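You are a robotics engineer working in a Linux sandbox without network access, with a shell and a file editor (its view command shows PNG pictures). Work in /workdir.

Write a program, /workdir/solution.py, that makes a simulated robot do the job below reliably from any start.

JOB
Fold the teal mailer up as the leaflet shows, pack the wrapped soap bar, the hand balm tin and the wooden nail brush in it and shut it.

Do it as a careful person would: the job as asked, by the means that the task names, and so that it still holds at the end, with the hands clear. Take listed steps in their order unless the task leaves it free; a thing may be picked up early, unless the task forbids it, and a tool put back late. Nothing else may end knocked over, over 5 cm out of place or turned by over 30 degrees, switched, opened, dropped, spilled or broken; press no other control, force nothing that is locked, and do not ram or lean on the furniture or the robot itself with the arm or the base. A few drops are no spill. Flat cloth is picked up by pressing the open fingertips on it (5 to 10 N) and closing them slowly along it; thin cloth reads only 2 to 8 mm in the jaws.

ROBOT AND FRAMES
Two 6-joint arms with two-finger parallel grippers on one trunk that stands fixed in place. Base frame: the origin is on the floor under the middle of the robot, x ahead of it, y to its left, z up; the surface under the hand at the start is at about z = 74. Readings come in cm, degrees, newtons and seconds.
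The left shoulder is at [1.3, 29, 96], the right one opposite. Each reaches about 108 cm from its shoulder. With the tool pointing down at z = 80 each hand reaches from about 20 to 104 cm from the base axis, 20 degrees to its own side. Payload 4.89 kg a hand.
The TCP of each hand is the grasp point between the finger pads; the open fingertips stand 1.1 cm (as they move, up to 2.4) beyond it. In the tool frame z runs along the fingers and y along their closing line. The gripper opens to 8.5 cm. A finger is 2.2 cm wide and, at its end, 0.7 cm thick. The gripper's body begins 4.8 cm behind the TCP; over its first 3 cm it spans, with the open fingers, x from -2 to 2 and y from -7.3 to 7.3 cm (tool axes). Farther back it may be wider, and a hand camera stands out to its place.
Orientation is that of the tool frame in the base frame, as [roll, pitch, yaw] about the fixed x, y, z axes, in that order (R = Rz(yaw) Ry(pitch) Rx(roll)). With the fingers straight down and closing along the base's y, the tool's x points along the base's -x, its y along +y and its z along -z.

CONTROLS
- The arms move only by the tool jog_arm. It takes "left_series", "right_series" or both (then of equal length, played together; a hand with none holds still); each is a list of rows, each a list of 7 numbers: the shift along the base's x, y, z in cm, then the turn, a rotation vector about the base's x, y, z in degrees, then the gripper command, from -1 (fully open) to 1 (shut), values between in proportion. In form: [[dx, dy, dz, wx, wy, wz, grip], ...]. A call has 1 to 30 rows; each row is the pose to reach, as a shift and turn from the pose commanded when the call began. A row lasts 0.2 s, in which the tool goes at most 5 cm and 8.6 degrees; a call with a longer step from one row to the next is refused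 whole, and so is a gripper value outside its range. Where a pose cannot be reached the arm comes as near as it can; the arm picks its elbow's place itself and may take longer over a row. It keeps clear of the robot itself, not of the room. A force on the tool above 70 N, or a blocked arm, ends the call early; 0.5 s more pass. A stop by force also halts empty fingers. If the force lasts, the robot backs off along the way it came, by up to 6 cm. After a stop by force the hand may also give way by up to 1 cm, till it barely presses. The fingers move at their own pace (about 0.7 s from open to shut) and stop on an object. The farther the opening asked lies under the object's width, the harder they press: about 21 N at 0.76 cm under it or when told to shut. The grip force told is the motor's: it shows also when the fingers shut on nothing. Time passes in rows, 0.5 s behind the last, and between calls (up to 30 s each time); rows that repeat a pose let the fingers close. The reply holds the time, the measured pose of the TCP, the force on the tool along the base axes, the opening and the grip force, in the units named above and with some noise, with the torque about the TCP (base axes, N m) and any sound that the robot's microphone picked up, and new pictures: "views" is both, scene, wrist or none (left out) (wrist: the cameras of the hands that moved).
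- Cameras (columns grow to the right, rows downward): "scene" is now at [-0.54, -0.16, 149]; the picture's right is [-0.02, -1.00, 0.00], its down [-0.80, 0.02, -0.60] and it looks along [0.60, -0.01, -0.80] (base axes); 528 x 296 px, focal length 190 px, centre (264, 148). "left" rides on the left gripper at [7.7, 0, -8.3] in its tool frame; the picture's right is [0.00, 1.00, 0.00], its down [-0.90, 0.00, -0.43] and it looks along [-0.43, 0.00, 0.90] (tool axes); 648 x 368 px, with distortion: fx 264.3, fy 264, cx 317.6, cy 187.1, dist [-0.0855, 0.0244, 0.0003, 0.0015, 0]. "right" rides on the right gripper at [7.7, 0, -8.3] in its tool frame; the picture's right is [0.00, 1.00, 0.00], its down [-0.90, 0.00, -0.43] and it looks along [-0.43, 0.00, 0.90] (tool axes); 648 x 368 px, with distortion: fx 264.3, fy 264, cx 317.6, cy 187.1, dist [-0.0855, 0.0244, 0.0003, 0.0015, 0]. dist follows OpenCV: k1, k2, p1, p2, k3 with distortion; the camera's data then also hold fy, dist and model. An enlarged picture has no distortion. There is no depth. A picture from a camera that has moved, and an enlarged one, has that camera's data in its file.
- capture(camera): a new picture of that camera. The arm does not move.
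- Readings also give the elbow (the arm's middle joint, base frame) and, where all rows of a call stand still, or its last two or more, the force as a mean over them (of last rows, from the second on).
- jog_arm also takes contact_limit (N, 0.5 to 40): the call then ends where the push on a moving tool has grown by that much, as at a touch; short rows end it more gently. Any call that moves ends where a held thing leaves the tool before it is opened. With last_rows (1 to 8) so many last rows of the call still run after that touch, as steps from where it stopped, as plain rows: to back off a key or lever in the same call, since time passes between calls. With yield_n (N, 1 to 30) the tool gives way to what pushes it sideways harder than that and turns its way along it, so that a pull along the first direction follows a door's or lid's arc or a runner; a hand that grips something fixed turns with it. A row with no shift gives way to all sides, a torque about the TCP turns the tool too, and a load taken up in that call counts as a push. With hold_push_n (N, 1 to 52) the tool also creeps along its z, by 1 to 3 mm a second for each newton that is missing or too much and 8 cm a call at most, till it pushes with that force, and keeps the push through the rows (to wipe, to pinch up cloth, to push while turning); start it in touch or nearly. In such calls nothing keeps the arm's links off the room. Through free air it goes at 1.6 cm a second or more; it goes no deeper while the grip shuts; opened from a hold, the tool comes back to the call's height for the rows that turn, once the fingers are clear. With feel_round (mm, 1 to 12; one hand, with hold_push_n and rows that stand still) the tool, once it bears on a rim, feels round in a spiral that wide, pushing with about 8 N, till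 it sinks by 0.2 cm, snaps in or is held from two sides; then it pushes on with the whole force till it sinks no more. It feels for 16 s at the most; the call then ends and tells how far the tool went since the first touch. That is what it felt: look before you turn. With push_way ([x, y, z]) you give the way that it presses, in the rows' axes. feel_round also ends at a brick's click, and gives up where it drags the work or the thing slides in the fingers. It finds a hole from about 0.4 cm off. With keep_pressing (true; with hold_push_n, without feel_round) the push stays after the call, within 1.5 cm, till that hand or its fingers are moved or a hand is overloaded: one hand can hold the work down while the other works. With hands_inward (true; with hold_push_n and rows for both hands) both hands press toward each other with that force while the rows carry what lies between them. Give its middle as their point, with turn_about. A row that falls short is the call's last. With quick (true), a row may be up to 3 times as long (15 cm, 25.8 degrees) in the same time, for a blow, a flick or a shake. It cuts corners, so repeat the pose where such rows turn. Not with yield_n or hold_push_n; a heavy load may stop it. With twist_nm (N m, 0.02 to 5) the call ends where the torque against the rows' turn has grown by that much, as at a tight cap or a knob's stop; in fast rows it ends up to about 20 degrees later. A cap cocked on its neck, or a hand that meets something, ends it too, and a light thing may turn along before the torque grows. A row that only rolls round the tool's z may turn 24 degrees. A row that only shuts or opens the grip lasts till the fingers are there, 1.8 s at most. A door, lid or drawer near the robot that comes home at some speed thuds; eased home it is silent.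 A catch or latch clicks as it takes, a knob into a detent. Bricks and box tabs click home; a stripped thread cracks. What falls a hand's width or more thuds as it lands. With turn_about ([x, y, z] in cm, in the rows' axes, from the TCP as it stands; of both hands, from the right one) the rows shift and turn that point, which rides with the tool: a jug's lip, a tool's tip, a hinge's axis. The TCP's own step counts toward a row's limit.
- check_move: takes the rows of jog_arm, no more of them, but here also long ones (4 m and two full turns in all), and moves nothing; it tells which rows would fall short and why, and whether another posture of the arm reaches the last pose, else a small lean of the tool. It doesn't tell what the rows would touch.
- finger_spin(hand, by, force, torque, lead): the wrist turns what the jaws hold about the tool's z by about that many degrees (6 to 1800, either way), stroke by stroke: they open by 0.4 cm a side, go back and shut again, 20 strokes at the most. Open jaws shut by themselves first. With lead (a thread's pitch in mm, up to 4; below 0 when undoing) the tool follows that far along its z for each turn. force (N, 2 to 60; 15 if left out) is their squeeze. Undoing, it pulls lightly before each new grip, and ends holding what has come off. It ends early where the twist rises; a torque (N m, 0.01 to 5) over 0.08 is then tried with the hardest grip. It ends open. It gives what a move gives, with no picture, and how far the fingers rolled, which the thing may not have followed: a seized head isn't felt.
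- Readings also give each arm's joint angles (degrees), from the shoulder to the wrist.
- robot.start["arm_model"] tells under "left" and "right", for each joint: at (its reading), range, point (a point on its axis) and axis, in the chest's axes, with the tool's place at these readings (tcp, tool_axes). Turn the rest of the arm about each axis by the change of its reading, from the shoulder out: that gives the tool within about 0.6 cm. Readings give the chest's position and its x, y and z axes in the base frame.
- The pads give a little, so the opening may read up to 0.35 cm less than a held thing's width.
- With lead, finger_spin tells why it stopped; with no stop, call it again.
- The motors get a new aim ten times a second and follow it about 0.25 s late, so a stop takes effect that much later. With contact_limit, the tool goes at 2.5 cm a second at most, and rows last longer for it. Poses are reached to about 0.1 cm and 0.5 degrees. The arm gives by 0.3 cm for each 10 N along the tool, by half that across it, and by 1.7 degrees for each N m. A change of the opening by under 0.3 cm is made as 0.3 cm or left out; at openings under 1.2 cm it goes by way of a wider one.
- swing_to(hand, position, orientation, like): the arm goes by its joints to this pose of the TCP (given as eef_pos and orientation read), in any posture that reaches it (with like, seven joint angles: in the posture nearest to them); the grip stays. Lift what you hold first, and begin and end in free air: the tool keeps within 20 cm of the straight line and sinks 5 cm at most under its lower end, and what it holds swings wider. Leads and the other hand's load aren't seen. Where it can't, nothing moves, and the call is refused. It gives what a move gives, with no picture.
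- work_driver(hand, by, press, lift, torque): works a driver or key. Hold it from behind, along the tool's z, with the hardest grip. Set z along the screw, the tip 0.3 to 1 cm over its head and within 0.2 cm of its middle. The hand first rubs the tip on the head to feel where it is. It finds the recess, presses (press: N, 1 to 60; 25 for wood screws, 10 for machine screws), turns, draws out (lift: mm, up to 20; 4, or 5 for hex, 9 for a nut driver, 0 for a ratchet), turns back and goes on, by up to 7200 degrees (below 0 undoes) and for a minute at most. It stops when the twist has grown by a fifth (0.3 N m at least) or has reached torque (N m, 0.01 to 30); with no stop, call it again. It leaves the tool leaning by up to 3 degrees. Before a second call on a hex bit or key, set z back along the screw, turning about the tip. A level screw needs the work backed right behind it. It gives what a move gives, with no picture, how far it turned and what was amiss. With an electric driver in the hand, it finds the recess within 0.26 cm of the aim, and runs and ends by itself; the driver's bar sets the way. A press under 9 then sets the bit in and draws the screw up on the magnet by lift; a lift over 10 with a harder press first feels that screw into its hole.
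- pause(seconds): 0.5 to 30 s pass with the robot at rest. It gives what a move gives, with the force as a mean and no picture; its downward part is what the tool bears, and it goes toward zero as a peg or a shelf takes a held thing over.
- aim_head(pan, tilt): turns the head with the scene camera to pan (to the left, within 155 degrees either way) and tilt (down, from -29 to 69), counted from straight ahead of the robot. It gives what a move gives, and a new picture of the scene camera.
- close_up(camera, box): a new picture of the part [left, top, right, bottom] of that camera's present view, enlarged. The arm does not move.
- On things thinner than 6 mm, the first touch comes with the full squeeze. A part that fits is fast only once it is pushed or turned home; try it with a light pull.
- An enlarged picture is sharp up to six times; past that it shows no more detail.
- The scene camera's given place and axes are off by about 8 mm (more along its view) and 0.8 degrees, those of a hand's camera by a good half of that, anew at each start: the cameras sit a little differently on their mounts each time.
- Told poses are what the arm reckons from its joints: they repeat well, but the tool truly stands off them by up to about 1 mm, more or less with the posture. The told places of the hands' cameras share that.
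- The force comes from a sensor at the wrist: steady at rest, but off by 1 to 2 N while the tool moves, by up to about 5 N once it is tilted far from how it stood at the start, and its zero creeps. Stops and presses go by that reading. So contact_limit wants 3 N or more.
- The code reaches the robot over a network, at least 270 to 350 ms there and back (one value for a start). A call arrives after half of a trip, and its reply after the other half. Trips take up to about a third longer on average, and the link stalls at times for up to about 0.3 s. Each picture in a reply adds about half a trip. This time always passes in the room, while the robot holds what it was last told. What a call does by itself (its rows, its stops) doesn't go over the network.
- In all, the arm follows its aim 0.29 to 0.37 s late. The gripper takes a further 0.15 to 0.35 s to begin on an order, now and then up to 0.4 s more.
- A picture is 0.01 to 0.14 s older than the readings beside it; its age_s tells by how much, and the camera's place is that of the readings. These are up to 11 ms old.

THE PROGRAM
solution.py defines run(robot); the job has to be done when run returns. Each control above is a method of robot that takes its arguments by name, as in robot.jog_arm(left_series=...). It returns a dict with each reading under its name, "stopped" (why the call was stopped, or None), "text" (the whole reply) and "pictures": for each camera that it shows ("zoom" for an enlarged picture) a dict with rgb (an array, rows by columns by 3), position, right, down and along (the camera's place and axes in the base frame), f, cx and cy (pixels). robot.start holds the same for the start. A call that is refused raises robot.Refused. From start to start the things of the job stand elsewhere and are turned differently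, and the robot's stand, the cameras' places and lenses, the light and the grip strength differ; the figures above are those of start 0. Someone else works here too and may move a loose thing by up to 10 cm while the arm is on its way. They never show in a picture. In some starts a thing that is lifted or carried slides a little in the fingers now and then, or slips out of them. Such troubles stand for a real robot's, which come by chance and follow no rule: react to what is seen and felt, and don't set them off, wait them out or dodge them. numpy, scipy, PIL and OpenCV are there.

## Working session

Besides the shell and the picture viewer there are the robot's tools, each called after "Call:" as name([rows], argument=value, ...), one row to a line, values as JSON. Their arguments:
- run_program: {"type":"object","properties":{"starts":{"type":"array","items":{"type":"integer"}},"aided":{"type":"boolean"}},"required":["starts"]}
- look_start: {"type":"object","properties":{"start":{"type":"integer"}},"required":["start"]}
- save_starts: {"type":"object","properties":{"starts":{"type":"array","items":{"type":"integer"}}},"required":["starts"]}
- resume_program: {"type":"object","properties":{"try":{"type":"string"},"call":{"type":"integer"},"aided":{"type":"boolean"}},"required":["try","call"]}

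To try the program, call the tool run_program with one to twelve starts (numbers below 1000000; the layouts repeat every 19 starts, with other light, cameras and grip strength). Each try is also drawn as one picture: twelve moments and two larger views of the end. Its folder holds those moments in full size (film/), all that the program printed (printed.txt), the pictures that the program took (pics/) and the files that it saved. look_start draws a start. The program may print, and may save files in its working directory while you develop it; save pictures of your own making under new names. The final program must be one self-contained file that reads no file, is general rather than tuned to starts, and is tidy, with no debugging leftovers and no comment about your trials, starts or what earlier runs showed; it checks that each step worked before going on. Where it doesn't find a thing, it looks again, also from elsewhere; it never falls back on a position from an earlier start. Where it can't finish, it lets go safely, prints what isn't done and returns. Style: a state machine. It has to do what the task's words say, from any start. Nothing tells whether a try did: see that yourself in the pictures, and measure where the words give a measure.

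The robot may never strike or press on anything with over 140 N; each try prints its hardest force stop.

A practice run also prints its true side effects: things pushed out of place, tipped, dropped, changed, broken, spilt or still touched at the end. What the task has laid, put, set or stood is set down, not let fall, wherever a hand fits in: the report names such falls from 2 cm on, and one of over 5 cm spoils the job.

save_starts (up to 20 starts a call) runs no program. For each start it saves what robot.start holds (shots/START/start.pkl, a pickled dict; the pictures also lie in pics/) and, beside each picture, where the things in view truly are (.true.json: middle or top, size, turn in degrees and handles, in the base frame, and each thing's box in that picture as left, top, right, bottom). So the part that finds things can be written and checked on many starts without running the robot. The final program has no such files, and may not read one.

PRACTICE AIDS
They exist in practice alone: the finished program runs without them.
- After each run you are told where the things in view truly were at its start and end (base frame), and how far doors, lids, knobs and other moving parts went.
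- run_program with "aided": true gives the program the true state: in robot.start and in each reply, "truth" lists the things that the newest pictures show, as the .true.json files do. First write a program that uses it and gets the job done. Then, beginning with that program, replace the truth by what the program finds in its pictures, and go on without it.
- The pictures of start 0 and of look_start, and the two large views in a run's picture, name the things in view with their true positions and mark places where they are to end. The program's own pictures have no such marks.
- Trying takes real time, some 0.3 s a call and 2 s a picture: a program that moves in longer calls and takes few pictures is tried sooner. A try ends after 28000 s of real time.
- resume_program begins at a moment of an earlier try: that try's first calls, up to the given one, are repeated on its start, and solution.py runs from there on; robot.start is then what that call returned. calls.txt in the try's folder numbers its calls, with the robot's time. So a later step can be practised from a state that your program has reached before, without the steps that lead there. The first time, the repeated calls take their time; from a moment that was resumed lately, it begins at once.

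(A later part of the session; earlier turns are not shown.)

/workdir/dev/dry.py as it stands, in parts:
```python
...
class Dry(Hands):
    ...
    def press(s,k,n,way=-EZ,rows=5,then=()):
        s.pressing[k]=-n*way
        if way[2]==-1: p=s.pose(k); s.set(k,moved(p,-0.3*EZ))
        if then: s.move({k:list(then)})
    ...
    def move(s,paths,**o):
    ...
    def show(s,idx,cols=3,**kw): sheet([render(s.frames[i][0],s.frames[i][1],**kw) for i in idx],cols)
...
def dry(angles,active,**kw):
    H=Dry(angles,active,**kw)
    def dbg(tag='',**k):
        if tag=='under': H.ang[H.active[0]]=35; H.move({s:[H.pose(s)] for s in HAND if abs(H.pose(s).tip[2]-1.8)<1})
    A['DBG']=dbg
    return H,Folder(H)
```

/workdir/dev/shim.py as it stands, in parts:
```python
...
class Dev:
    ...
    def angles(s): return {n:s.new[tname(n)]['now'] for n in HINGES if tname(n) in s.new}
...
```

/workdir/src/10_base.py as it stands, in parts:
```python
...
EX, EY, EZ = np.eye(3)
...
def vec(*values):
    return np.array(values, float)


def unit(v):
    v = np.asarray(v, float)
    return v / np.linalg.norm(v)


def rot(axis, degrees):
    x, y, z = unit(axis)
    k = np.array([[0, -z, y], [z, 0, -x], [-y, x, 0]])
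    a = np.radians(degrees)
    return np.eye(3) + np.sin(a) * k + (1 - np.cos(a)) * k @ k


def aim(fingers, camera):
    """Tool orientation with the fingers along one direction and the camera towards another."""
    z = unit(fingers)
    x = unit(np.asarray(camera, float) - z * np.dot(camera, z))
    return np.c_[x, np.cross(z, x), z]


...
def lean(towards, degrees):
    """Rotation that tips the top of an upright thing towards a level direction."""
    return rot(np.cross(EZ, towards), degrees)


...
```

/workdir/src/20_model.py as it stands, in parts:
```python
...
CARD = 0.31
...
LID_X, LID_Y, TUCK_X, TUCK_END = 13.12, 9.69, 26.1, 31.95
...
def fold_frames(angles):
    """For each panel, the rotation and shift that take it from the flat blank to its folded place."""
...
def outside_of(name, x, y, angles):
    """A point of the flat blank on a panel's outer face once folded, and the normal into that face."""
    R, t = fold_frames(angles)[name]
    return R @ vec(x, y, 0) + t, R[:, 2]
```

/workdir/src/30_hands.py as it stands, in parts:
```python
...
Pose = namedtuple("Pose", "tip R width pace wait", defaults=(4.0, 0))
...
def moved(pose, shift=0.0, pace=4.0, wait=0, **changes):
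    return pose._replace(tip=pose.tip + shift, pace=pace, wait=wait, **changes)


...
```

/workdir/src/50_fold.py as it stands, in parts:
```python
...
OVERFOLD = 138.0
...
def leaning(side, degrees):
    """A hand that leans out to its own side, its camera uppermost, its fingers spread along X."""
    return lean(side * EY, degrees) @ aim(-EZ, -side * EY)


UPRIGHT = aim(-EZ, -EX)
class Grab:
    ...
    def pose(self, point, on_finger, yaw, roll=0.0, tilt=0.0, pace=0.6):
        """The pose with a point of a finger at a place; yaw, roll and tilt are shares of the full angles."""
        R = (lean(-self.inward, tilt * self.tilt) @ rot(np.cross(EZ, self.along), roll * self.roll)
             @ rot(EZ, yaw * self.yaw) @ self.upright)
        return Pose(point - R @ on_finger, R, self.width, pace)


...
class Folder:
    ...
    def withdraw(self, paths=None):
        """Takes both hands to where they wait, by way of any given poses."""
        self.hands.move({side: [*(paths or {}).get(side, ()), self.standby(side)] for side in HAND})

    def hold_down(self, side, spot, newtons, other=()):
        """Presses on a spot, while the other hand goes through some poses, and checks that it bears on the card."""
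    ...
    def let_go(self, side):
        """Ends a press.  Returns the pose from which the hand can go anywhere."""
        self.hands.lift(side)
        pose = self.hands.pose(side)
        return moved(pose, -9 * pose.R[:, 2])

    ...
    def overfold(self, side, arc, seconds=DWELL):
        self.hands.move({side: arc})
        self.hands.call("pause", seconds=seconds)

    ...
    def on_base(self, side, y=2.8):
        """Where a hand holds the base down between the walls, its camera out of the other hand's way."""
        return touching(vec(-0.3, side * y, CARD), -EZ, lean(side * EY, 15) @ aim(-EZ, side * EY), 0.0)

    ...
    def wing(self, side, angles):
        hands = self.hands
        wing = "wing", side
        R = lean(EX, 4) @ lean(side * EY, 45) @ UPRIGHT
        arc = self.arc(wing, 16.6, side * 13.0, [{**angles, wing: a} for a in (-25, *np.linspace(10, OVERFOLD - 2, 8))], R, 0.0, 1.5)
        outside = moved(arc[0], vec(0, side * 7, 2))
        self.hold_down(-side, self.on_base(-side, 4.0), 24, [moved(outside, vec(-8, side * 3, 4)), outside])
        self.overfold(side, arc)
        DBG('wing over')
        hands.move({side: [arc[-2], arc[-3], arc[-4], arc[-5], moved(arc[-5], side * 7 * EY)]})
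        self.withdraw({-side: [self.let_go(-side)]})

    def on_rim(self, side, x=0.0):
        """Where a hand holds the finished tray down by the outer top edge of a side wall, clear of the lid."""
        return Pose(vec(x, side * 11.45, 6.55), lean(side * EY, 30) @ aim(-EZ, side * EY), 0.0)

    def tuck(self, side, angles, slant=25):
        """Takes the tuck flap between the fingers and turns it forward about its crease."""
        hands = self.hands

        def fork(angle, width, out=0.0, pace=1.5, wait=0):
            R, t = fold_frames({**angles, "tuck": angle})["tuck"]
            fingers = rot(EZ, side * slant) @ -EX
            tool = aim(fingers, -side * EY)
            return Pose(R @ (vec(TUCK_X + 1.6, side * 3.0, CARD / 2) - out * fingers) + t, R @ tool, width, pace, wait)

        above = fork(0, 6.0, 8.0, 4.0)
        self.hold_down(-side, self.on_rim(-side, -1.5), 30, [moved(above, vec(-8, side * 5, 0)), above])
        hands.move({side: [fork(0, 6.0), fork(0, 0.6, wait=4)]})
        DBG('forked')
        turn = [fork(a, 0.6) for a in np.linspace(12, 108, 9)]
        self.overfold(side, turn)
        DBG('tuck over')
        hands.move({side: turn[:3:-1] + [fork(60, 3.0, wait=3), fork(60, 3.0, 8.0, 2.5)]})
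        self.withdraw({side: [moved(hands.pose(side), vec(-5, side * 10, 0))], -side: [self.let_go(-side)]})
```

```bash
cd /workdir; cat dev/shim.py dev/x1.py dev/mk.sh dev/dry.py dev/t3.py dev/mont.py
```

```text
# ---------------------------------------------------------------- dev shim (truth)
np.set_printoptions(precision=2,suppress=True,linewidth=200)
def tname(n):
    if isinstance(n,tuple): return 'teal mailer '+HAND[n[1]]+' '+{'wing':'lid wing','outer':'outer wall','top':'wall top','inner':'inner wall'}.get(n[0],n[0])
    return 'teal mailer '+{'front':'front wall','back':'back wall','tuck':'tuck flap'}.get(n,n)
def short(n): return (n[0].replace('front ','f').replace('back ','b')+'LR'[n[1]<0]) if isinstance(n,tuple) else n
class Dev:
    def __init__(s,robot):
        s.n=0; s.T={}; s.robot=robot; s.Refused=robot.Refused; s.start=robot.start; s.take(robot.start); s.sc=robot.start.get('pictures',{}).get('scene')
    def take(s,r):
        s.new={t['name']:t for t in r.get('truth') or []}; s.T.update(s.new); s.r=r
    def __getattr__(s,name):
        def f(**kw):
            s.n+=1; r=getattr(s.robot,name)(**kw); s.take(r)
            for l in r['text'].split('\n'):
                if any(k in l.lower() for k in('click','sound','heard','thud','short')): print('      #',s.n,l[:200])
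            if r.get('stopped') and 'contact_limit' not in kw: print('      #',s.n,'STOP',r['stopped'][:60])
            return r
        return f
    def angles(s): return {n:s.new[tname(n)]['now'] for n in HINGES if tname(n) in s.new}
    def snap(s,H,tag='',at=(3,0,6),half=30,cams=()):
        if s.sc is None: s.sc=H.call('capture',camera='scene')['pictures']['scene']
        p=s.sc; o=H.origin if H.origin[2] else np.array([*s.T['teal mailer']['centre'][:2],74])
        d=o+H.axes@np.array(at,float)-p['position']; z=d@p['along']; u=p['cx']+p['f']*(d@p['right'])/z; v=p['cy']+p['f']*(d@p['down'])/z; k=half*p['f']/z
        H.call('close_up',camera='scene',box=[int(u-k),int(v-k*.56),int(u+k),int(v+k*.56)]); N=s.new
        for c in cams: H.call('capture',camera=c); N.update(s.new)
        s.new=N; s.say(H,tag)
    def say(s,H,tag=''):
        m=s.new.get('teal mailer')
        print(f"[{s.n} t={H.reply.get('time',0):.0f}] {tag}",*['%s(%.1f %.1f %.1f) F(%.0f %.0f %.0f) w%.1f'%('LR'[k<0],*H.measured(k).tip,*H.force(k),H.opening(k)) for k in HAND if H.measured(k).tip[2]<19 or abs(H.measured(k).tip[1])<26],end='' if m else '\n')
        A=s.angles(); old=s.__dict__.setdefault('old',{}); ch={n:a for n,a in A.items() if abs(a-old.get(n,0))>1.2}; old.update(ch)
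        if m: print('      ',' '.join(f'{short(n)}={a:.0f}' for n,a in ch.items()),m['centre'],m['yaw'],m['tilt'])
    def frame(s,H):
        m=s.T['teal mailer']; c=np.array(m['centre'][:2]); hd=m['yaw']+90
        a,b=s.T.get(tname(('outer',1))),s.T.get(tname(('outer',-1)))
        if a and b:
            d=np.array(a['pivot'])-b['pivot']; h2=np.degrees(np.arctan2(-d[0],d[1]))
            if abs(wrap(h2-hd))<1: hd=np.clip(hd+wrap(h2-hd),hd-.5,hd+.5)
        H.use_frame([*c,73.93],hd)
def peek(H,cam,at,half):
    p=H.call('capture',camera=cam)['pictures'][cam]
    d=H.origin+H.axes@np.array(at,float)-p['position']; z=d@p['along']; u=p['cx']+p['f']*(d@p['right'])/z; v=p['cy']+p['f']*(d@p['down'])/z; k=half*p['f']/z
    box=[int(u-k),int(v-k*.56),int(u+k),int(v+k*.56)]
    return lambda: H.call('close_up',camera=cam,box=box)
def run(robot):
    global DBG
    D=Dev(robot); H=Hands(D); H.width={LEFT:0.0,RIGHT:0.0}; D.snap(H); D.frame(H); F=Folder(H)
    DBG=lambda tag='',**k: D.snap(H,tag,half=25)
    for s in (LEFT,RIGHT):
        F.side_wall(s); DBG('raised'); D.frame(H)
    for s in (LEFT,RIGHT):
        DBG=lambda tag='',**k: D.snap(H,tag,cams=[HAND[s]],half=22)
        F.roll_side(s,s==LEFT); DBG('wall'); D.frame(H)
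        if D.angles()['outer',s]<85: return
        F.press_home(s); DBG('home'); D.frame(H)
#!/bin/bash
# usage: dev/mk.sh [experiment]  -> builds solution.py
cd /workdir
if [ -n "$1" ]; then cat src/*.py dev/shim.py dev/$1.py > solution.py; else cat src/*.py > solution.py; fi
python3 -c "import ast;ast.parse(open('solution.py').read())" && wc -l solution.py
"""dry run of Folder stages: hand-hand gap, IK, clearance; active hinges are pushed kinematically"""
import sys; sys.path.insert(0,'/workdir/dev')
from chk import *
import chk
A=load(); globals().update({k:v for k,v in A.items() if not k.startswith('__')})
def sub(h): return [n for n in PANELS if n==h or (PANELS[n].parent and h in chain(n))]
def chain(n):
    o=[]
    while n: o.append(n); n=PANELS[n].parent
    return o
def sh(n): return (n[0].replace('front ','f').replace('back ','b')+'LR'[n[1]<0]) if isinstance(n,tuple) else n
def cp(p): return (p.tip-p.R[:,2]*reach(p.width),p.R,p.width)
class Dry(Hands):
    def __init__(s,angles,active=(),c=(53,5),limits={},start=None,quiet=False):
        s.origin,s.axes=np.zeros(3),np.eye(3); s.goal={}; s.width={}; s.ang=dict(angles); s.active=list(active); s.c=c; s.lim=limits; s.n=0; s.quiet=quiet
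        s.rest={h:angles.get(h,0) for h in active}; s.frames=[]; s.q={}; s.reply={}; s.pressing={}
        for k in HAND: s.set(k,(start or {}).get(k) or Folder(s).standby(k))
    def set(s,k,p): s.goal[k]=s._in_base(p); s.width[k]=p.width
    def resync(s,k): pass
    def measured(s,k): return s.pose(k)
    def opening(s,k): return s.width[k]
    def force(s,k): return s.pressing.get(k,np.zeros(3))
    def call(s,name,**kw): return {'stopped':None,'text':''}
    def press(s,k,n,way=-EZ,rows=5,then=()):
        s.pressing[k]=-n*way
        if way[2]==-1: p=s.pose(k); s.set(k,moved(p,-0.3*EZ))
        if then: s.move({k:list(then)})
    def feel(s,k,way,limit=3,pace=.25):
        p=s.pose(k)
        if way[2]<0 and p.tip[2]+way[2]<0: way=way*p.tip[2]/-way[2]
        s.move({k:[moved(p,way)]}); return True
    def pen(s,poses,h):
        F=fold_frames(s.ang); P=np.vstack([panel_pts(n)@F[n][0].T+F[n][1] for n in sub(h)]); best=(9,'')
        for p in poses:
            for n,c,R,hh in wboxes(p):
                best=min(best,(sdf_box(P,c,R,hh).min()-CARD/2,n))
        return best
    def move(s,paths,**o):
        s.n+=1
        steps={k:s._steps(k,[p._replace(pace=min(p.pace,1.0),wait=0) for p in path]) for k,path in paths.items()}
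        N=max(map(len,steps.values())); gap=(99,); low=arm=99; cl={}; qs={k:[] for k in paths}; bad=[]; push=set()
        for i in range(N):
            for k,st in steps.items(): s.set(k,st[min(i,len(st)-1)])
            P={k:cp(s.pose(k)) for k in HAND}
            for h in s.active:
                while s.ang.get(h,0)>s.rest[h]:
                    s.ang[h]-=1
                    if s.pen([P[k] for k in paths],h)[0]<0: s.ang[h]+=1; break
                a0=s.ang.get(h,0)
                while s.ang.get(h,0)<min(s.lim.get(h,140),a0+25):
                    d,part=s.pen([P[k] for k in paths],h)
                    if d>-0.12: break
                    s.ang[h]=s.ang.get(h,0)+1; push.add(part)
                s.rest[h]=max(s.rest[h],.6*(s.ang.get(h,0)-6.5))
                s.mx=getattr(s,'mx',{}); s.mx[h]=max(s.mx.get(h,0),s.ang.get(h,0))
            if np.linalg.norm(P[1][0]-P[-1][0])<45: gap=min(gap,hands_gap(P[1],P[-1]))
            C=card(s.ang)
            for k in HAND:
                for (part,pn),d in clear(P[k],s.ang,C=C).items():
                    if part in('pad','backing','follower') and (pn=='table' or pn=='base' or any(pn in sub(h) for h in s.active)) and d>-0.45: continue
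                    key=('LR'[k<0],pn); cl[key]=min(cl.get(key,(99,)),(round(d,1),part))
            for k in paths:
                q,ok=joints(HAND[k],P[k],s.c,s.q.get(k)); s.q[k]=q; qs[k].append(q); L=ARMS[HAND[k]].lim
                if not ok or (q<L[:,0]+3).any() or (q>L[:,1]-3).any(): bad.append((HAND[k],i,np.round(q)))
            SK={}
            for k in HAND:
                if k not in s.q: s.q[k]=joints(HAND[k],P[k],s.c)[0]
                SK[k]=skeleton(HAND[k],s.q[k],s.c)[2:]; low=min(low,SK[k][1:4,2].min())
                SK[k]=np.vstack([np.linspace(a,b,8) for a,b in zip(SK[k],SK[k][1:])])
            arm=min(arm,np.linalg.norm(SK[1][:,None]-SK[-1],axis=2).min())
            s.frames.append((dict(s.ang),[P[1],P[-1]],s.n))
        w=sorted(cl.items(),key=lambda e:e[1])[:5]
        if not s.quiet:
            print(f"m{s.n} f{len(s.frames)}",''.join('LR'[k<0] for k in paths),*(['gap',gap] if gap[0]<6 else []),*([f'LOW {low:.0f}'] if low<14 else []),*([f'ARMS {arm:.0f}'] if arm<22 else []),' '.join(f"{a}.{v[1]}/{sh(b)}={v[0]}" for (a,b),v in w if v[0]<1.5),'|',' '.join(f'{sh(h)}={s.ang.get(h,0):.0f}({s.mx[h]:.0f})' for h in s.active),*push,
              *[f"j5 {np.array(v)[:,4].min():.0f}..{np.array(v)[:,4].max():.0f} j6 {np.array(v)[:,5].min():.0f}..{np.array(v)[:,5].max():.0f}" for v in qs.values()], ('BAD',len(bad),bad[len(bad)//2]) if bad else '')
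        return False
    def show(s,idx,cols=3,**kw): sheet([render(s.frames[i][0],s.frames[i][1],**kw) for i in idx],cols)
A['DBG']=lambda *a,**k:None
def dry(angles,active,**kw):
    H=Dry(angles,active,**kw)
    def dbg(tag='',**k):
        if tag=='under': H.ang[H.active[0]]=35; H.move({s:[H.pose(s)] for s in HAND if abs(H.pose(s).tip[2]-1.8)<1})
    A['DBG']=dbg
    return H,Folder(H)
from dry import *
an={'front':87,'back':87,'lid':0,('wing',1):23}
for s in(1,-1): an.update({('outer',s):90,('top',s):90,('inner',s):90,('front ear',s):90,('back ear',s):90})
for s in (1,-1):
    H,F=dry(an,[('wing',s)]); F.wing(s,an); an['wing',s]=78; print()
for s in (1,-1):
    H,F=dry(an,['tuck']); F.tuck(s,an); print()
n=len(H.frames); H.show(np.linspace(20,n-25,8).astype(int),4,eye=(-50,-70,45),at=(0,0,15),f=520,size=(450,380))
import sys,glob,os
from PIL import Image,ImageDraw
run=sorted(glob.glob('/workdir/runs/*'),key=os.path.getmtime)[-1] if sys.argv[1]=='last' else glob.glob('/workdir/runs/'+sys.argv[1]+'*')[0]
pat=sys.argv[2] if len(sys.argv)>2 else 'zoom'
fs=[f for f in sorted(glob.glob(run+'/pics/*.png')) if any(p in os.path.basename(f) for p in pat.split(','))]
if len(sys.argv)>3: fs=eval('fs['+sys.argv[3]+']')
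cols=int(sys.argv[4]) if len(sys.argv)>4 else 3
sc=float(sys.argv[5]) if len(sys.argv)>5 else 1
w,h=int(528*sc),int(296*sc)
M=Image.new('RGB',(w*cols,h*((len(fs)+cols-1)//cols)))
for i,f in enumerate(fs):
    im=Image.open(f).convert('RGB').resize((w,h),Image.LANCZOS).point(lambda v:255*(v/255)**0.7); ImageDraw.Draw(im).text((3,3),os.path.basename(f),fill='yellow'); M.paste(im,(i%cols*w,i//cols*h))
M.save('/workdir/dev/m.png'); print(run,len(fs))
```

```bash
cd /workdir; cat dev/chk.py dev/kin.py; ls runs | tail -5; cat runs/048_start12/calls.txt | tail -40 | cut -c1-150
```

```text
"""offline clearance checker / renderer (dev only)"""
import sys,os,glob,numpy as np,cv2
sys.path.insert(0,'/workdir/dev')
import kin
np.set_printoptions(precision=2,suppress=True,linewidth=200)
def load(upto='99'):
    ns={}
    exec(compile(''.join(open(f).read() for f in sorted(glob.glob('/workdir/src/*.py')) if os.path.basename(f)[:2]<=upto),'src','exec'),ns); return ns
S=load('39'); globals().update({k:v for k,v in S.items() if not k.startswith('__')})
def _tipz(w):
    a=3.7-(8.53-w)/2; return 1.1+np.sqrt(5.75**2-a*a)-4.4
def gboxes(w):
    t=_tipz(w); B=[]
    def bx(n,x,y,z): B.append((n,np.array([np.mean(x),np.mean(y),np.mean(z)]),np.eye(3),np.abs([np.diff(x)[0],np.diff(y)[0],np.diff(z)[0]])/2))
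    def bar(n,hx,a,b,r,s):
        a=np.array([0,s*a[0],a[1]]);b=np.array([0,s*b[0],b[1]]); d=unit(b-a); B.append((n,(a+b)/2,np.c_[EX,np.cross(d,EX),d],np.array([hx,r,np.linalg.norm(b-a)/2+r*.5])))
    for s in(1,-1):
        h=w/2
        bx('pad',(-1.1,1.1),(s*h,s*(h+.65)),(t-3.75,t))
        bx('backing',(-.75,.75),(s*h,s*(h+1.3)),(t-3.75,t-.7))
        bar('follower',1.1,(h+.7,t-1.2),(h+2.45,t-5.1),.6,s)
        bar('spring',1.95,(h+.8,t-4.6),(1.3,-7.9),.6,s)
        bar('coupler',1.1,(h+2.45,t-5.1),(5.6+1.1*w/8.5,-6.6-2.2*w/8.5),.6,s)
        bar('driver',1.1,(5.6+1.1*w/8.5,-6.6-2.2*w/8.5),(3,-8.5),.6,s)
    bx('palm',(-2,2),(-3.75,3.75),(-7.8,-4.85)); bx('body',(-3.1,3.1),(-3.75,3.75),(-10.2,-7.8))
    bx('base',(-3.5,3.5),(-3.5,3.5),(-20,-10.2)); bx('xbox',(-6,-3.5),(-1.8,1.8),(-11.5,-7.6))
    bx('cam',(6.3,9.8),(-2.4,2.4),(-12.3,-7.8)); bx('mount',(3,8),(-1.5,1.5),(-13.5,-11))
    return B
def sdf_box(P,c,R,h):
    q=np.abs((P-c)@R)-h; return np.linalg.norm(np.maximum(q,0),axis=1)+np.minimum(q.max(1),0)
_pts={}
def panel_pts(n):
    if n not in _pts:
        o=np.array(PANELS[n].outline,np.float32); P=[]
        for a,b in zip(o,np.roll(o,-1,0)): P+=list(np.linspace(a,b,int(np.linalg.norm(b-a)/.3)+2))
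        lo,hi=o.min(0),o.max(0)
        P+=[(x,y) for x in np.arange(lo[0],hi[0],.5) for y in np.arange(lo[1],hi[1],.5) if cv2.pointPolygonTest(o,(float(x),float(y)),False)>0]
        _pts[n]=np.c_[np.array(P),np.full(len(P),CARD/2)]
    return _pts[n]
def card(angles):
    F=fold_frames(angles); return {n:panel_pts(n)@F[n][0].T+F[n][1] for n in PANELS}
CORN=np.array([[i,j,k] for i in(-1,1) for j in(-1,1) for k in(-1,1)])
def wboxes(pose):
    p,R,w=pose; return [(n,p+R@c,R@Q,h) for n,c,Q,h in gboxes(w)]
def clear(pose,angles,skip=(),C=None):
    """{(part,panel):dist} in the box frame"""
    C=C or card(angles); out={}
    for n,c,R,h in wboxes(pose):
        for k,P in C.items():
            if k in skip: continue
            d=sdf_box(P,c,R,h).min()-CARD/2; out[n,k]=min(out.get((n,k),99),d)
        out[n,'table']=min(out.get((n,'table'),99),((CORN*h)@R.T+c)[:,2].min())
    return out
def worst(d,k=4,drop=lambda part,panel:False): return [(a,b,round(float(v),2)) for (a,b),v in sorted(d.items(),key=lambda e:e[1]) if not drop(a,b)][:k]
G3=np.array([[i,j,k] for i in(-1,0,1) for j in(-1,0,1) for k in(-1,-.5,0,.5,1)])
def hands_gap(a,b):
    A,B=wboxes(a),wboxes(b); best=(99,)
    for X,Y in((A,B),(B,A)):
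        P=np.vstack([(G3*h)@R.T+c for n,c,R,h in X]); names=np.repeat([x[0] for x in X],len(G3))
        for n,c,R,h in Y:
            d=sdf_box(P,c,R,h); i=d.argmin()
            if d[i]<best[0]: best=(round(float(d[i]),2),str(names[i]),n)
    return best
ARMS=kin.arms(13); Q0={'left':[20,26,77,103,90,20],'right':[-8,4,100,105,90,-8]}
def joints(hand,pose,c=(53,5),q=None):
    q,ok=ARMS[hand].ik(pose[0]+[c[0],c[1],74],pose[1],Q0[hand] if q is None else q); return q,ok
def skeleton(hand,q,c=(53,5)):
    p,R,P,A=ARMS[hand].fk(q); return np.vstack([P,p-R[:,2]*14])-[c[0],c[1],74]
def render(angles,poses=(),eye=(-60,-35,50),at=(2,0,8),f=1000,size=(640,480),skel=()):
    z=unit(np.array(at,float)-eye); x=unit(np.cross(z,EZ if abs(z[2])<.99 else EX)); y=np.cross(z,x); Cm=np.c_[x,y,z]
    im=np.full((size[1],size[0],3),200,np.uint8); zb=np.zeros(im.shape[:2]); V,U=np.mgrid[:size[1],:size[0]]
    rays=np.stack([(U-size[0]/2)/f,(V-size[1]/2)/f,U*0+1.],-1)
    def poly(P,col):
        Q=(P-eye)@Cm; uv=Q[:,:2]/Q[:,2:]*f+np.array(size)/2
        n=sum(np.cross(a,b) for a,b in zip(Q,np.roll(Q,-1,0))); n=n/(np.linalg.norm(n)+1e-9)
        m=np.zeros(im.shape[:2],np.uint8); I=np.round(uv).astype(np.int32); cv2.fillPoly(m,[I],1); cv2.polylines(m,[I],True,2)
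        k=m>0; iz=(rays[k]@n)/(Q[0]@n+1e-9); iz=np.clip(iz,1/Q[:,2].max(),1/Q[:,2].min()); ok=iz>zb[k]
        c=np.array(col)*(.55+.45*abs(n@unit([.3,.6,.7]))); cc=np.where(m[k][:,None]==2,c*.4,c)
        t=im[k]; t[ok]=cc[ok]; im[k]=t; t=zb[k]; t[ok]=iz[ok]; zb[k]=t
    F=fold_frames(angles)
    for n,pn in PANELS.items(): poly(np.c_[np.array(pn.outline),np.full(len(pn.outline),CARD/2)]@F[n][0].T+F[n][1],(170,190,70))
    for i,ps in enumerate(poses):
        for n,c,R,h in wboxes(ps):
            W=(CORN*h)@R.T+c
            for fc in((0,1,3,2),(4,5,7,6),(0,1,5,4),(2,3,7,6),(0,2,6,4),(1,3,7,5)): poly(W[list(fc)],(60,60,230) if n=='pad' else (60,200,230) if n=='cam' else [(160,140,140),(140,140,170)][i%2])
    for sk in skel:
        Q=(sk[2:]-eye)@Cm; cv2.polylines(im,[np.round(Q[:,:2]/Q[:,2:]*f+np.array(size)/2).astype(np.int32)],False,(200,0,0),3)
    return im
def sheet(ims,cols=3,fn='/workdir/dev/m.png'):
    ims=list(ims)+[ims[0]*0]*(-len(ims)%cols); cv2.imwrite(fn,np.vstack([np.hstack(ims[i:i+cols]) for i in range(0,len(ims),cols)]))
def tp(tip,R,w=0): return (np.array(tip,float)-R[:,2]*_tipz(w),R,w)
import numpy as np,pickle
from scipy.spatial.transform import Rotation as Rot
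def rodr(a,q):
    K=np.array([[0,-a[2],a[1]],[a[2],0,-a[0]],[-a[1],a[0],0]]); return np.eye(3)+np.sin(q)*K+(1-np.cos(q))*K@K
class Arm:
    def __init__(s,m,chest=(0,0,96.)):
        k=[0,1,3,4,5,6]
        s.at=np.array(m['at'])[k]; s.lim=np.array(m['range'])[k]; s.pt=np.array(m['point'])[k]+chest
        s.ax=np.array(m['axis'])[k]; s.ax/=np.linalg.norm(s.ax,axis=1)[:,None]
        s.tcp=np.array(m['tcp'])+chest; s.R0=Rot.from_matrix(np.array(m['tool_axes']).T).as_matrix()
    def fk(s,q):
        R=np.eye(3); t=np.zeros(3); P=[];A=[]
        for i in range(6):
            P.append(R@s.pt[i]+t); A.append(R@s.ax[i])
            r=rodr(s.ax[i],np.radians(q[i]-s.at[i])); t=t+R@(s.pt[i]-r@s.pt[i]); R=R@r
        return R@s.tcp+t,R@s.R0,np.array(P),np.array(A)
    def ik(s,p,R,q):
        q=np.array(q,float)
        for it in range(60):
            p0,R0,P,A=s.fk(q); e=np.r_[p-p0,20*Rot.from_matrix(R@R0.T).as_rotvec()]
            if np.linalg.norm(e)<0.01: return q,True
            J=np.r_[np.cross(A,p0-P).T,20*A.T]
            d=np.degrees(np.linalg.solve(J.T@J+0.3*np.eye(6),J.T@e)); q=q+d*min(1,15/np.abs(d).max())
        return q,False
def arms(n=13):
    st=pickle.load(open(f'/workdir/shots/{n}/start.pkl','rb'))
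    return {h:Arm(st['arm_model'][h]) for h in('left','right')}
044_start12
045_start12
046_start12
047_start12
048_start12
118 293.8 s jog_arm
119 296.1 s jog_arm
120 299.7 s jog_arm
121 303.8 s jog_arm
122 304.2 s close_up
123 304.8 s capture
124 308.0 s jog_arm
125 311.7 s jog_arm
126 312.1 s close_up
127 312.8 s capture
128 314.9 s jog_arm
129 317.5 s jog_arm
130 318.0 s close_up
131 318.6 s capture
132 323.0 s jog_arm
133 325.6 s jog_arm
134 330.5 s jog_arm
135 330.9 s close_up
136 331.5 s capture
137 335.2 s jog_arm
138 336.4 s jog_arm
139 336.9 s close_up
140 337.5 s capture
141 339.5 s jog_arm
142 343.0 s jog_arm
143 343.5 s close_up
144 344.1 s capture
145 346.7 s jog_arm
146 350.4 s jog_arm
147 354.5 s jog_arm
148 354.9 s close_up
149 355.6 s capture
150 358.8 s jog_arm
151 362.5 s jog_arm
152 362.9 s close_up
153 363.6 s capture
154 365.7 s jog_arm
155 368.4 s jog_arm
156 368.8 s close_up
157 369.4 s capture
```

View /workdir/start0/pics/000_scene.png

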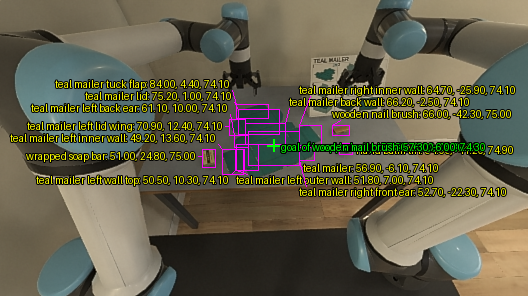

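```bash
cd /workdir
python3 - <<'E'
import re
s=open('src/50_fold.py').read()
i=s.index('    def tuck(self')
s=s[:i]+'''    def kink_tuck(self, side, angles):
        """Takes the upright tuck flap loosely between the fingers and turns it forward about its crease."""
        hands = self.hands

        def fork(angle, width, out=0.0, pace=1.5, wait=0):
            R, t = fold_frames({**angles, "tuck": angle})["tuck"]
            fingers = rot(EZ, side * 15) @ -EX
            tool = aim(fingers, -side * EY)
            return Pose(R @ (vec(TUCK_X + 1.8, side * 3.0, CARD / 2) - out * fingers) + t, R @ tool, width, pace, wait)

        above = fork(0, 6.0, 7.0, 4.0)
        self.hold_down(-side, self.on_rim(-side, -2.5), 30, [moved(above, vec(-8, side * 5, 0)), above])
        hands.move({side: [fork(0, 6.0), fork(0, 0.6, wait=4)]})
        DBG('forked')
        self.overfold(side, [fork(a, 0.6) for a in np.linspace(12, 70, 6)])
        DBG('kinked')
        hands.move({side: [fork(52, 0.6), fork(38, 0.6), fork(38, 3.0, wait=3), fork(38, 3.0, 8.0, 2.5)]})
        self.withdraw({side: [moved(hands.pose(side), vec(-5, side * 10, 0))], -side: [self.let_go(-side)]})

    def fold_tuck(self, side, angles):
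        """Leads the edge of the kinked tuck flap down round its crease, so that the lid stays upright."""
        hands = self.hands

        def on_edge(angle, pace=1.0):
            R = lean(-EX, np.interp(angle, (60, OVERFOLD), (12, 42))) @ UPRIGHT
            return Pose(outside_of("tuck", TUCK_END, side * 3.0, {**angles, "tuck": angle})[0] + 0.1 * R[:, 0], R, 0.0, pace)

        start = on_edge(angles["tuck"])
        above = moved(start, 1.5 * EZ)
        self.hold_down(-side, self.on_rim(-side, -2.5), 30, [moved(above, vec(-6, side * 6, 3)), above])
        DBG('above')
        arc = [on_edge(a) for a in np.linspace(angles["tuck"], OVERFOLD - 8, 10)]
        hands.move({side: arc[:4]})
        DBG('part')
        self.overfold(side, arc[4:])
        DBG('tuck over')
        back = [on_edge(a) for a in (115, 100, 85, 70)]
        hands.move({side: back + [moved(back[-1], vec(-3, 0, 3))]})
        self.withdraw({side: [moved(hands.pose(side), vec(-3, side * 10, 0))], -side: [self.let_go(-side)]})

    def shut_lid(self, side, angles):
        """Holds the corner between lid and tuck flap with two fingertips and swings the flap in behind the front wall."""
        hands = self.hands

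        def astride(lid, tuck, on_tuck=3.6, on_lid=3.6, slack=0.0, pace=1.0, wait=0):
            state = {**angles, "lid": lid, "tuck": tuck}
            front, _ = outside_of("tuck", TUCK_X + on_tuck, side * 2.0, state)
            behind, _ = outside_of("lid", TUCK_X - on_lid, side * 2.0, state)
            across = unit(behind - front)
            R = aim(np.cross(across, -EY), -side * EY)
            return Pose((front + behind) / 2, R, np.linalg.norm(behind - front) + slack, pace, wait)

        start = astride(angles["lid"], angles["tuck"], slack=1.5)
        above = moved(start, -5 * start.R[:, 2])
        self.hold_down(-side, self.on_rim(-side, -2.5), 30, [moved(above, vec(-6, side * 6, 2)), above])
        hands.move({side: [start, astride(angles["lid"] + 6, 85), astride(15, 95), astride(25, 103)]})
        DBG('astride')
        hands.move({side: [astride(38, 110), astride(50, 116), astride(60, 116)]})
        DBG('above rim')
        hands.move({side: [astride(66, 114, pace=0.5), astride(72, 108, 2.8, pace=0.5)]})
        DBG('entered')
        shut = 180 - angles["back"]
        width = 5.6

        def on_lid(lid, tilt, pace=0.5):
            point, _ = outside_of("lid", TUCK_X - 3.6, side * 2.0, {**angles, "lid": lid})
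            R = lean(-EX, tilt) @ leaning(side, 0)
            return Pose(point + width / 2 * R[:, 1] * -np.sign(R[0, 1]), R, width, pace)

        hands.move({side: [on_lid(74, 20), on_lid(80, 8), on_lid(86, 0), on_lid(shut - 1, 0)]})
        DBG('down')
        hands.press(side, 12, rows=12)
        DBG('pressed')
        self.withdraw({side: [self.let_go(side)], -side: [self.let_go(-side)]})
'''
s=s.replace("self.hold_down(-side, self.on_base(-side, 4.0), 24, [moved(outside, vec(-8, side * 3, 4)), outside])","self.hold_down(-side, self.on_base(-side, 1.5), 24, [moved(outside, vec(-8, side * 3, 4)), outside])")
open('src/50_fold.py','w').write(s)
E
cat > dev/t3.py <<'E'
from dry import *
an={'front':87,'back':87,'lid':0,('wing',1):23}
for s in(1,-1): an.update({('outer',s):90,('top',s):90,('inner',s):90,('front ear',s):90,('back ear',s):90})
for s in (1,-1):
    H,F=dry(an,[('wing',s)]); F.wing(s,an); an['wing',s]=78; print()
for s in (1,-1):
    H,F=dry(an,['tuck']); F.kink_tuck(s,an); print()
an['tuck']=33
for s in (1,-1):
    H,F=dry(an,['tuck']); F.fold_tuck(s,an); print()
an['tuck']=76
for s in (1,-1):
    H,F=dry(an,['lid','tuck']); F.shut_lid(s,an); print()
n=len(H.frames); H.show(np.linspace(40,n-25,8).astype(int),4,eye=(-30,-80,30),at=(0,0,15),f=620,size=(450,380))
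E
cd dev; time python3 t3.py
```

```text
m1 f37 RL R.coupler/lid=1.0 | wingL=23(23) j5 76..90 j6 -64..6 j5 48..86 j6 -27..-7 
      hold -4.440892098500626e-16 [ 0.  0. 24.]
m2 f63 L gap (4.77, 'xbox', 'backing') L.spring/wingL=0.2 R.coupler/lid=1.0 L.follower/lid=1.0 | wingL=133(133) follower pad j5 45..48 j6 -19..-5 
m3 f79 L gap (5.1, 'xbox', 'backing') R.coupler/lid=1.0 L.follower/lid=1.0 L.coupler/wingL=1.2 | wingL=75(133) j5 45..48 j6 -20..-5 
m4 f82 R R.coupler/lid=1.0 | wingL=75(133) j5 77..77 j6 -61..-61 
m5 f118 LR R.coupler/lid=1.2 | wingL=75(133) j5 50..90 j6 -19..-5 j5 77..90 j6 -64..9 

m1 f37 LR L.cam/wingL=-0.4 L.coupler/lid=1.0 | wingR=0(0) j5 76..90 j6 -74..-7 j5 45..85 j6 -12..7 
      hold -4.440892098500626e-16 [ 0.  0. 24.]
m2 f63 R gap (4.77, 'backing', 'xbox') L.cam/wingL=-0.4 R.spring/wingR=-0.1 L.coupler/lid=1.0 R.follower/lid=1.0 | wingR=133(133) spring follower pad j5 45..45 j6 -5..11 
m3 f79 R gap (5.1, 'backing', 'xbox') L.cam/wingL=-0.4 L.coupler/lid=1.0 R.follower/lid=1.0 R.coupler/wingR=1.2 | wingR=75(133) j5 45..45 j6 -6..10 
m4 f82 L L.cam/wingL=-0.4 L.coupler/lid=1.0 | wingR=75(133) j5 76..76 j6 -71..-71 
m5 f118 LR L.cam/wingL=-0.4 L.coupler/lid=1.2 | wingR=75(133) j5 76..90 j6 -73..-5 j5 48..90 j6 -5..9 

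m1 f30 RL R.pad/outerR=0.3 R.pad/topR=0.3 R.pad/innerR=0.7 R.pad/fearR=0.8 | tuck=0(0) j5 60..88 j6 -85..2 j5 75..90 j6 1..102 
      hold -8.881784197001252e-16 [ 0.  0. 30.]
m2 f38 L R.pad/outerR=0.1 R.pad/topR=0.1 L.spring/tuck=0.3 R.pad/innerR=0.4 R.pad/fearR=0.5 | tuck=0(0) j5 75..75 j6 102..104 
m3 f50 L R.pad/outerR=0.1 R.pad/topR=0.1 L.spring/tuck=0.1 R.pad/innerR=0.4 R.pad/fearR=0.5 | tuck=68(68) backing pad j5 76..96 j6 99..105 
m4 f64 L R.pad/outerR=0.1 R.pad/topR=0.1 R.pad/innerR=0.4 R.pad/fearR=0.5 L.coupler/tuck=0.6 | tuck=51(93) backing follower pad j5 86..95 j6 101..105 
m5 f67 R R.pad/outerR=0.8 R.pad/topR=0.8 R.pad/innerR=1.1 R.pad/fearR=1.2 | tuck=51(93) j5 61..61 j6 -77..-77 
m6 f94 LR  | tuck=51(93) j5 71..90 j6 -5..104 j5 60..90 j6 -84..9 

m1 f30 LR L.pad/outerL=0.3 L.pad/topL=0.3 L.pad/innerL=0.7 L.pad/fearL=0.8 | tuck=0(0) j5 60..88 j6 -100..-12 j5 75..89 j6 14..111 
      hold -8.881784197001252e-16 [ 0.  0. 30.]
m2 f38 R L.pad/outerL=0.1 L.pad/topL=0.1 R.spring/tuck=0.3 L.pad/innerL=0.4 L.pad/fearL=0.5 | tuck=0(0) j5 75..75 j6 112..113 
m3 f50 R L.pad/outerL=0.1 L.pad/topL=0.1 R.spring/tuck=0.1 L.pad/innerL=0.4 L.pad/fearL=0.5 | tuck=68(68) backing pad j5 77..108 j6 104..115 
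m4 f64 R L.pad/outerL=0.1 L.pad/topL=0.1 L.pad/innerL=0.4 L.pad/fearL=0.5 R.coupler/tuck=0.6 | tuck=51(93) backing follower pad j5 93..105 j6 106..114 
m5 f67 L L.pad/outerL=0.8 L.pad/topL=0.8 L.pad/innerL=1.1 L.pad/fearL=1.2 | tuck=51(93) j5 60..60 j6 -92..-92 
m6 f94 LR  | tuck=51(93) j5 60..90 j6 -99..-5 j5 77..92 j6 9..113 

m1 f30 RL R.pad/outerR=0.3 R.pad/topR=0.3 R.pad/innerR=0.7 R.pad/fearR=0.8 | tuck=33(33) j5 60..88 j6 -85..2 j5 90..95 j6 -4..22 
      hold -8.881784197001252e-16 [ 0.  0. 30.]
m2 f38 L R.pad/outerR=0.1 R.pad/topR=0.1 R.pad/innerR=0.4 R.pad/fearR=0.5 | tuck=65(65) pad j5 95..96 j6 22..24 
m3 f50 L R.pad/outerR=0.1 R.pad/topR=0.1 R.pad/innerR=0.4 R.pad/fearR=0.5 | tuck=129(129) pad j5 97..108 j6 24..25 
m4 f63 L R.pad/outerR=0.1 R.pad/topR=0.1 R.pad/innerR=0.4 R.pad/fearR=0.5 | tuck=73(129) j5 97..107 j6 24..25 
m5 f66 R R.pad/outerR=0.8 R.pad/topR=0.8 R.pad/innerR=1.1 R.pad/fearR=1.2 | tuck=73(129) j5 61..61 j6 -77..-77 
m6 f93 LR  | tuck=73(129) j5 90..97 j6 -5..24 j5 60..90 j6 -84..9 

m1 f30 LR L.pad/outerL=0.3 L.pad/topL=0.3 L.pad/innerL=0.7 L.pad/fearL=0.8 | tuck=33(33) j5 60..88 j6 -100..-12 j5 90..96 j6 10..31 
      hold -8.881784197001252e-16 [ 0.  0. 30.]
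m2 f38 R L.pad/outerL=0.1 L.pad/topL=0.1 L.pad/innerL=0.4 L.pad/fearL=0.5 | tuck=65(65) pad j5 96..98 j6 31..32 
m3 f50 R L.pad/outerL=0.1 L.pad/topL=0.1 L.pad/innerL=0.4 L.pad/fearL=0.5 | tuck=129(129) pad j5 99..113 j6 32..34 
m4 f63 R L.pad/outerL=0.1 L.pad/topL=0.1 L.pad/innerL=0.4 L.pad/fearL=0.5 | tuck=73(129) j5 99..111 j6 33..34 
m5 f66 L L.pad/outerL=0.8 L.pad/topL=0.8 L.pad/innerL=1.1 L.pad/fearL=1.2 | tuck=73(129) j5 60..60 j6 -92..-92 
m6 f93 LR  | tuck=73(129) j5 60..90 j6 -99..-5 j5 90..99 j6 9..34 

m1 f31 RL R.pad/outerR=0.3 R.pad/topR=0.3 R.pad/innerR=0.7 R.pad/fearR=0.8 | lid=0(4) tuck=76(76) follower pad j5 60..88 j6 -85..2 j5 78..98 j6 2..99 ('BAD', 1, ('left', 30, array([15., 74.,  0., 20., 78., 99.])))
      hold -8.881784197001252e-16 [ 0.  0. 30.]
m2 f42 L R.pad/outerR=0.1 R.pad/topR=0.1 R.pad/innerR=0.4 R.pad/fearR=0.5 R.spring/wingR=0.9 | lid=42(42) tuck=76(76) backing pad j5 77..84 j6 99..110 
m3 f50 L gap (4.44, 'xbox', 'cam') R.pad/outerR=0.1 R.pad/topR=0.1 R.pad/innerR=0.4 R.pad/fearR=0.5 R.spring/wingR=1.1 | lid=79(79) tuck=76(76) backing pad j5 86..102 j6 111..118 
m4 f55 L gap (3.85, 'cam', 'xbox') R.pad/outerR=0.1 R.pad/topR=0.1 R.pad/innerR=0.4 R.pad/fearR=0.5 | lid=86(86) tuck=76(76) pad j5 102..105 j6 118..119 
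m5 f63 L gap (3.46, 'xbox', 'cam') ARMS 22 R.pad/outerR=0.1 R.pad/topR=0.1 R.pad/innerR=0.4 R.pad/fearR=0.5 L.pad/front=0.9 | lid=92(92) tuck=76(76) pad j5 90..101 j6 116..119 
m6 f66 L gap (3.46, 'xbox', 'cam') ARMS 22 R.pad/outerR=0.1 R.pad/topR=0.1 R.pad/innerR=0.4 R.pad/fearR=0.5 L.pad/front=1.2 | lid=79(92) tuck=76(76) j5 90..90 j6 116..116 
m7 f69 R gap (3.46, 'xbox', 'cam') ARMS 22 L.backing/lid=-0.7 R.pad/outerR=0.8 R.pad/topR=0.8 L.spring/tuck=1.0 R.pad/innerR=1.1 | lid=58(92) tuck=76(76) j5 61..61 j6 -77..-77 
m8 f104 LR gap (3.96, 'xbox', 'cam')  | lid=51(92) tuck=76(76) backing follower pad j5 90..90 j6 -5..116 j5 60..90 j6 -84..9 

m1 f31 LR L.pad/outerL=0.3 L.pad/topL=0.3 L.pad/innerL=0.7 L.pad/fearL=0.8 | lid=0(4) tuck=76(76) follower pad j5 60..88 j6 -100..-12 j5 72..95 j6 15..103 ('BAD', 6, ('right', 28, array([ 21.,  76.,  -3.,  20.,  73., 102.])))
      hold -8.881784197001252e-16 [ 0.  0. 30.]
m2 f42 R L.pad/outerL=0.1 L.pad/topL=0.1 L.pad/innerL=0.4 L.pad/fearL=0.5 L.spring/wingL=0.9 | lid=42(42) tuck=76(76) backing pad j5 72..82 j6 103..117 ('BAD', 11, ('right', 5, array([ 23.,  87., -24.,  15.,  73., 105.])))
m3 f50 R gap (4.44, 'xbox', 'cam') L.pad/outerL=0.1 L.pad/topL=0.1 L.pad/innerL=0.4 L.pad/fearL=0.5 L.spring/wingL=1.1 | lid=79(79) tuck=76(76) backing pad j5 85..106 j6 119..127 ('BAD', 8, ('right', 4, array([  35.,  120., -101.,   27.,   96.,  124.])))
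m4 f55 R gap (3.85, 'xbox', 'cam') L.pad/outerL=0.1 L.pad/topL=0.1 L.pad/innerL=0.4 L.pad/fearL=0.5 | lid=86(86) tuck=76(76) pad j5 105..109 j6 127..128 ('BAD', 5, ('right', 2, array([  41.,  135., -115.,   43.,  109.,  127.])))
m5 f63 R gap (3.46, 'xbox', 'cam') ARMS 22 L.pad/outerL=0.1 L.pad/topL=0.1 L.pad/innerL=0.4 L.pad/fearL=0.5 R.pad/front=0.9 | lid=92(92) tuck=76(76) pad j5 90..104 j6 124..128 ('BAD', 8, ('right', 4, array([  35.,  126., -104.,   25.,   92.,  125.])))
m6 f66 R gap (3.46, 'xbox', 'cam') ARMS 22 L.pad/outerL=0.1 L.pad/topL=0.1 L.pad/innerL=0.4 L.pad/fearL=0.5 R.pad/front=1.2 | lid=79(92) tuck=76(76) j5 90..90 j6 125..125 ('BAD', 3, ('right', 1, array([  35.,  124., -102.,   22.,   90.,  125.])))
m7 f69 L gap (3.46, 'xbox', 'cam') ARMS 22 R.backing/lid=-0.7 L.pad/outerL=0.8 L.pad/topL=0.8 R.spring/tuck=1.0 L.pad/innerL=1.1 | lid=58(92) tuck=76(76) j5 60..60 j6 -92..-92 
m8 f104 LR gap (3.96, 'xbox', 'cam')  | lid=51(92) tuck=76(76) backing follower pad j5 60..90 j6 -99..-5 j5 90..90 j6 9..125 ('BAD', 35, ('right', 17, array([  27.,  112., -106.,    6.,   90.,   86.])))

real	0m47.813s
user	0m43.120s
sys	0m0.242s
```

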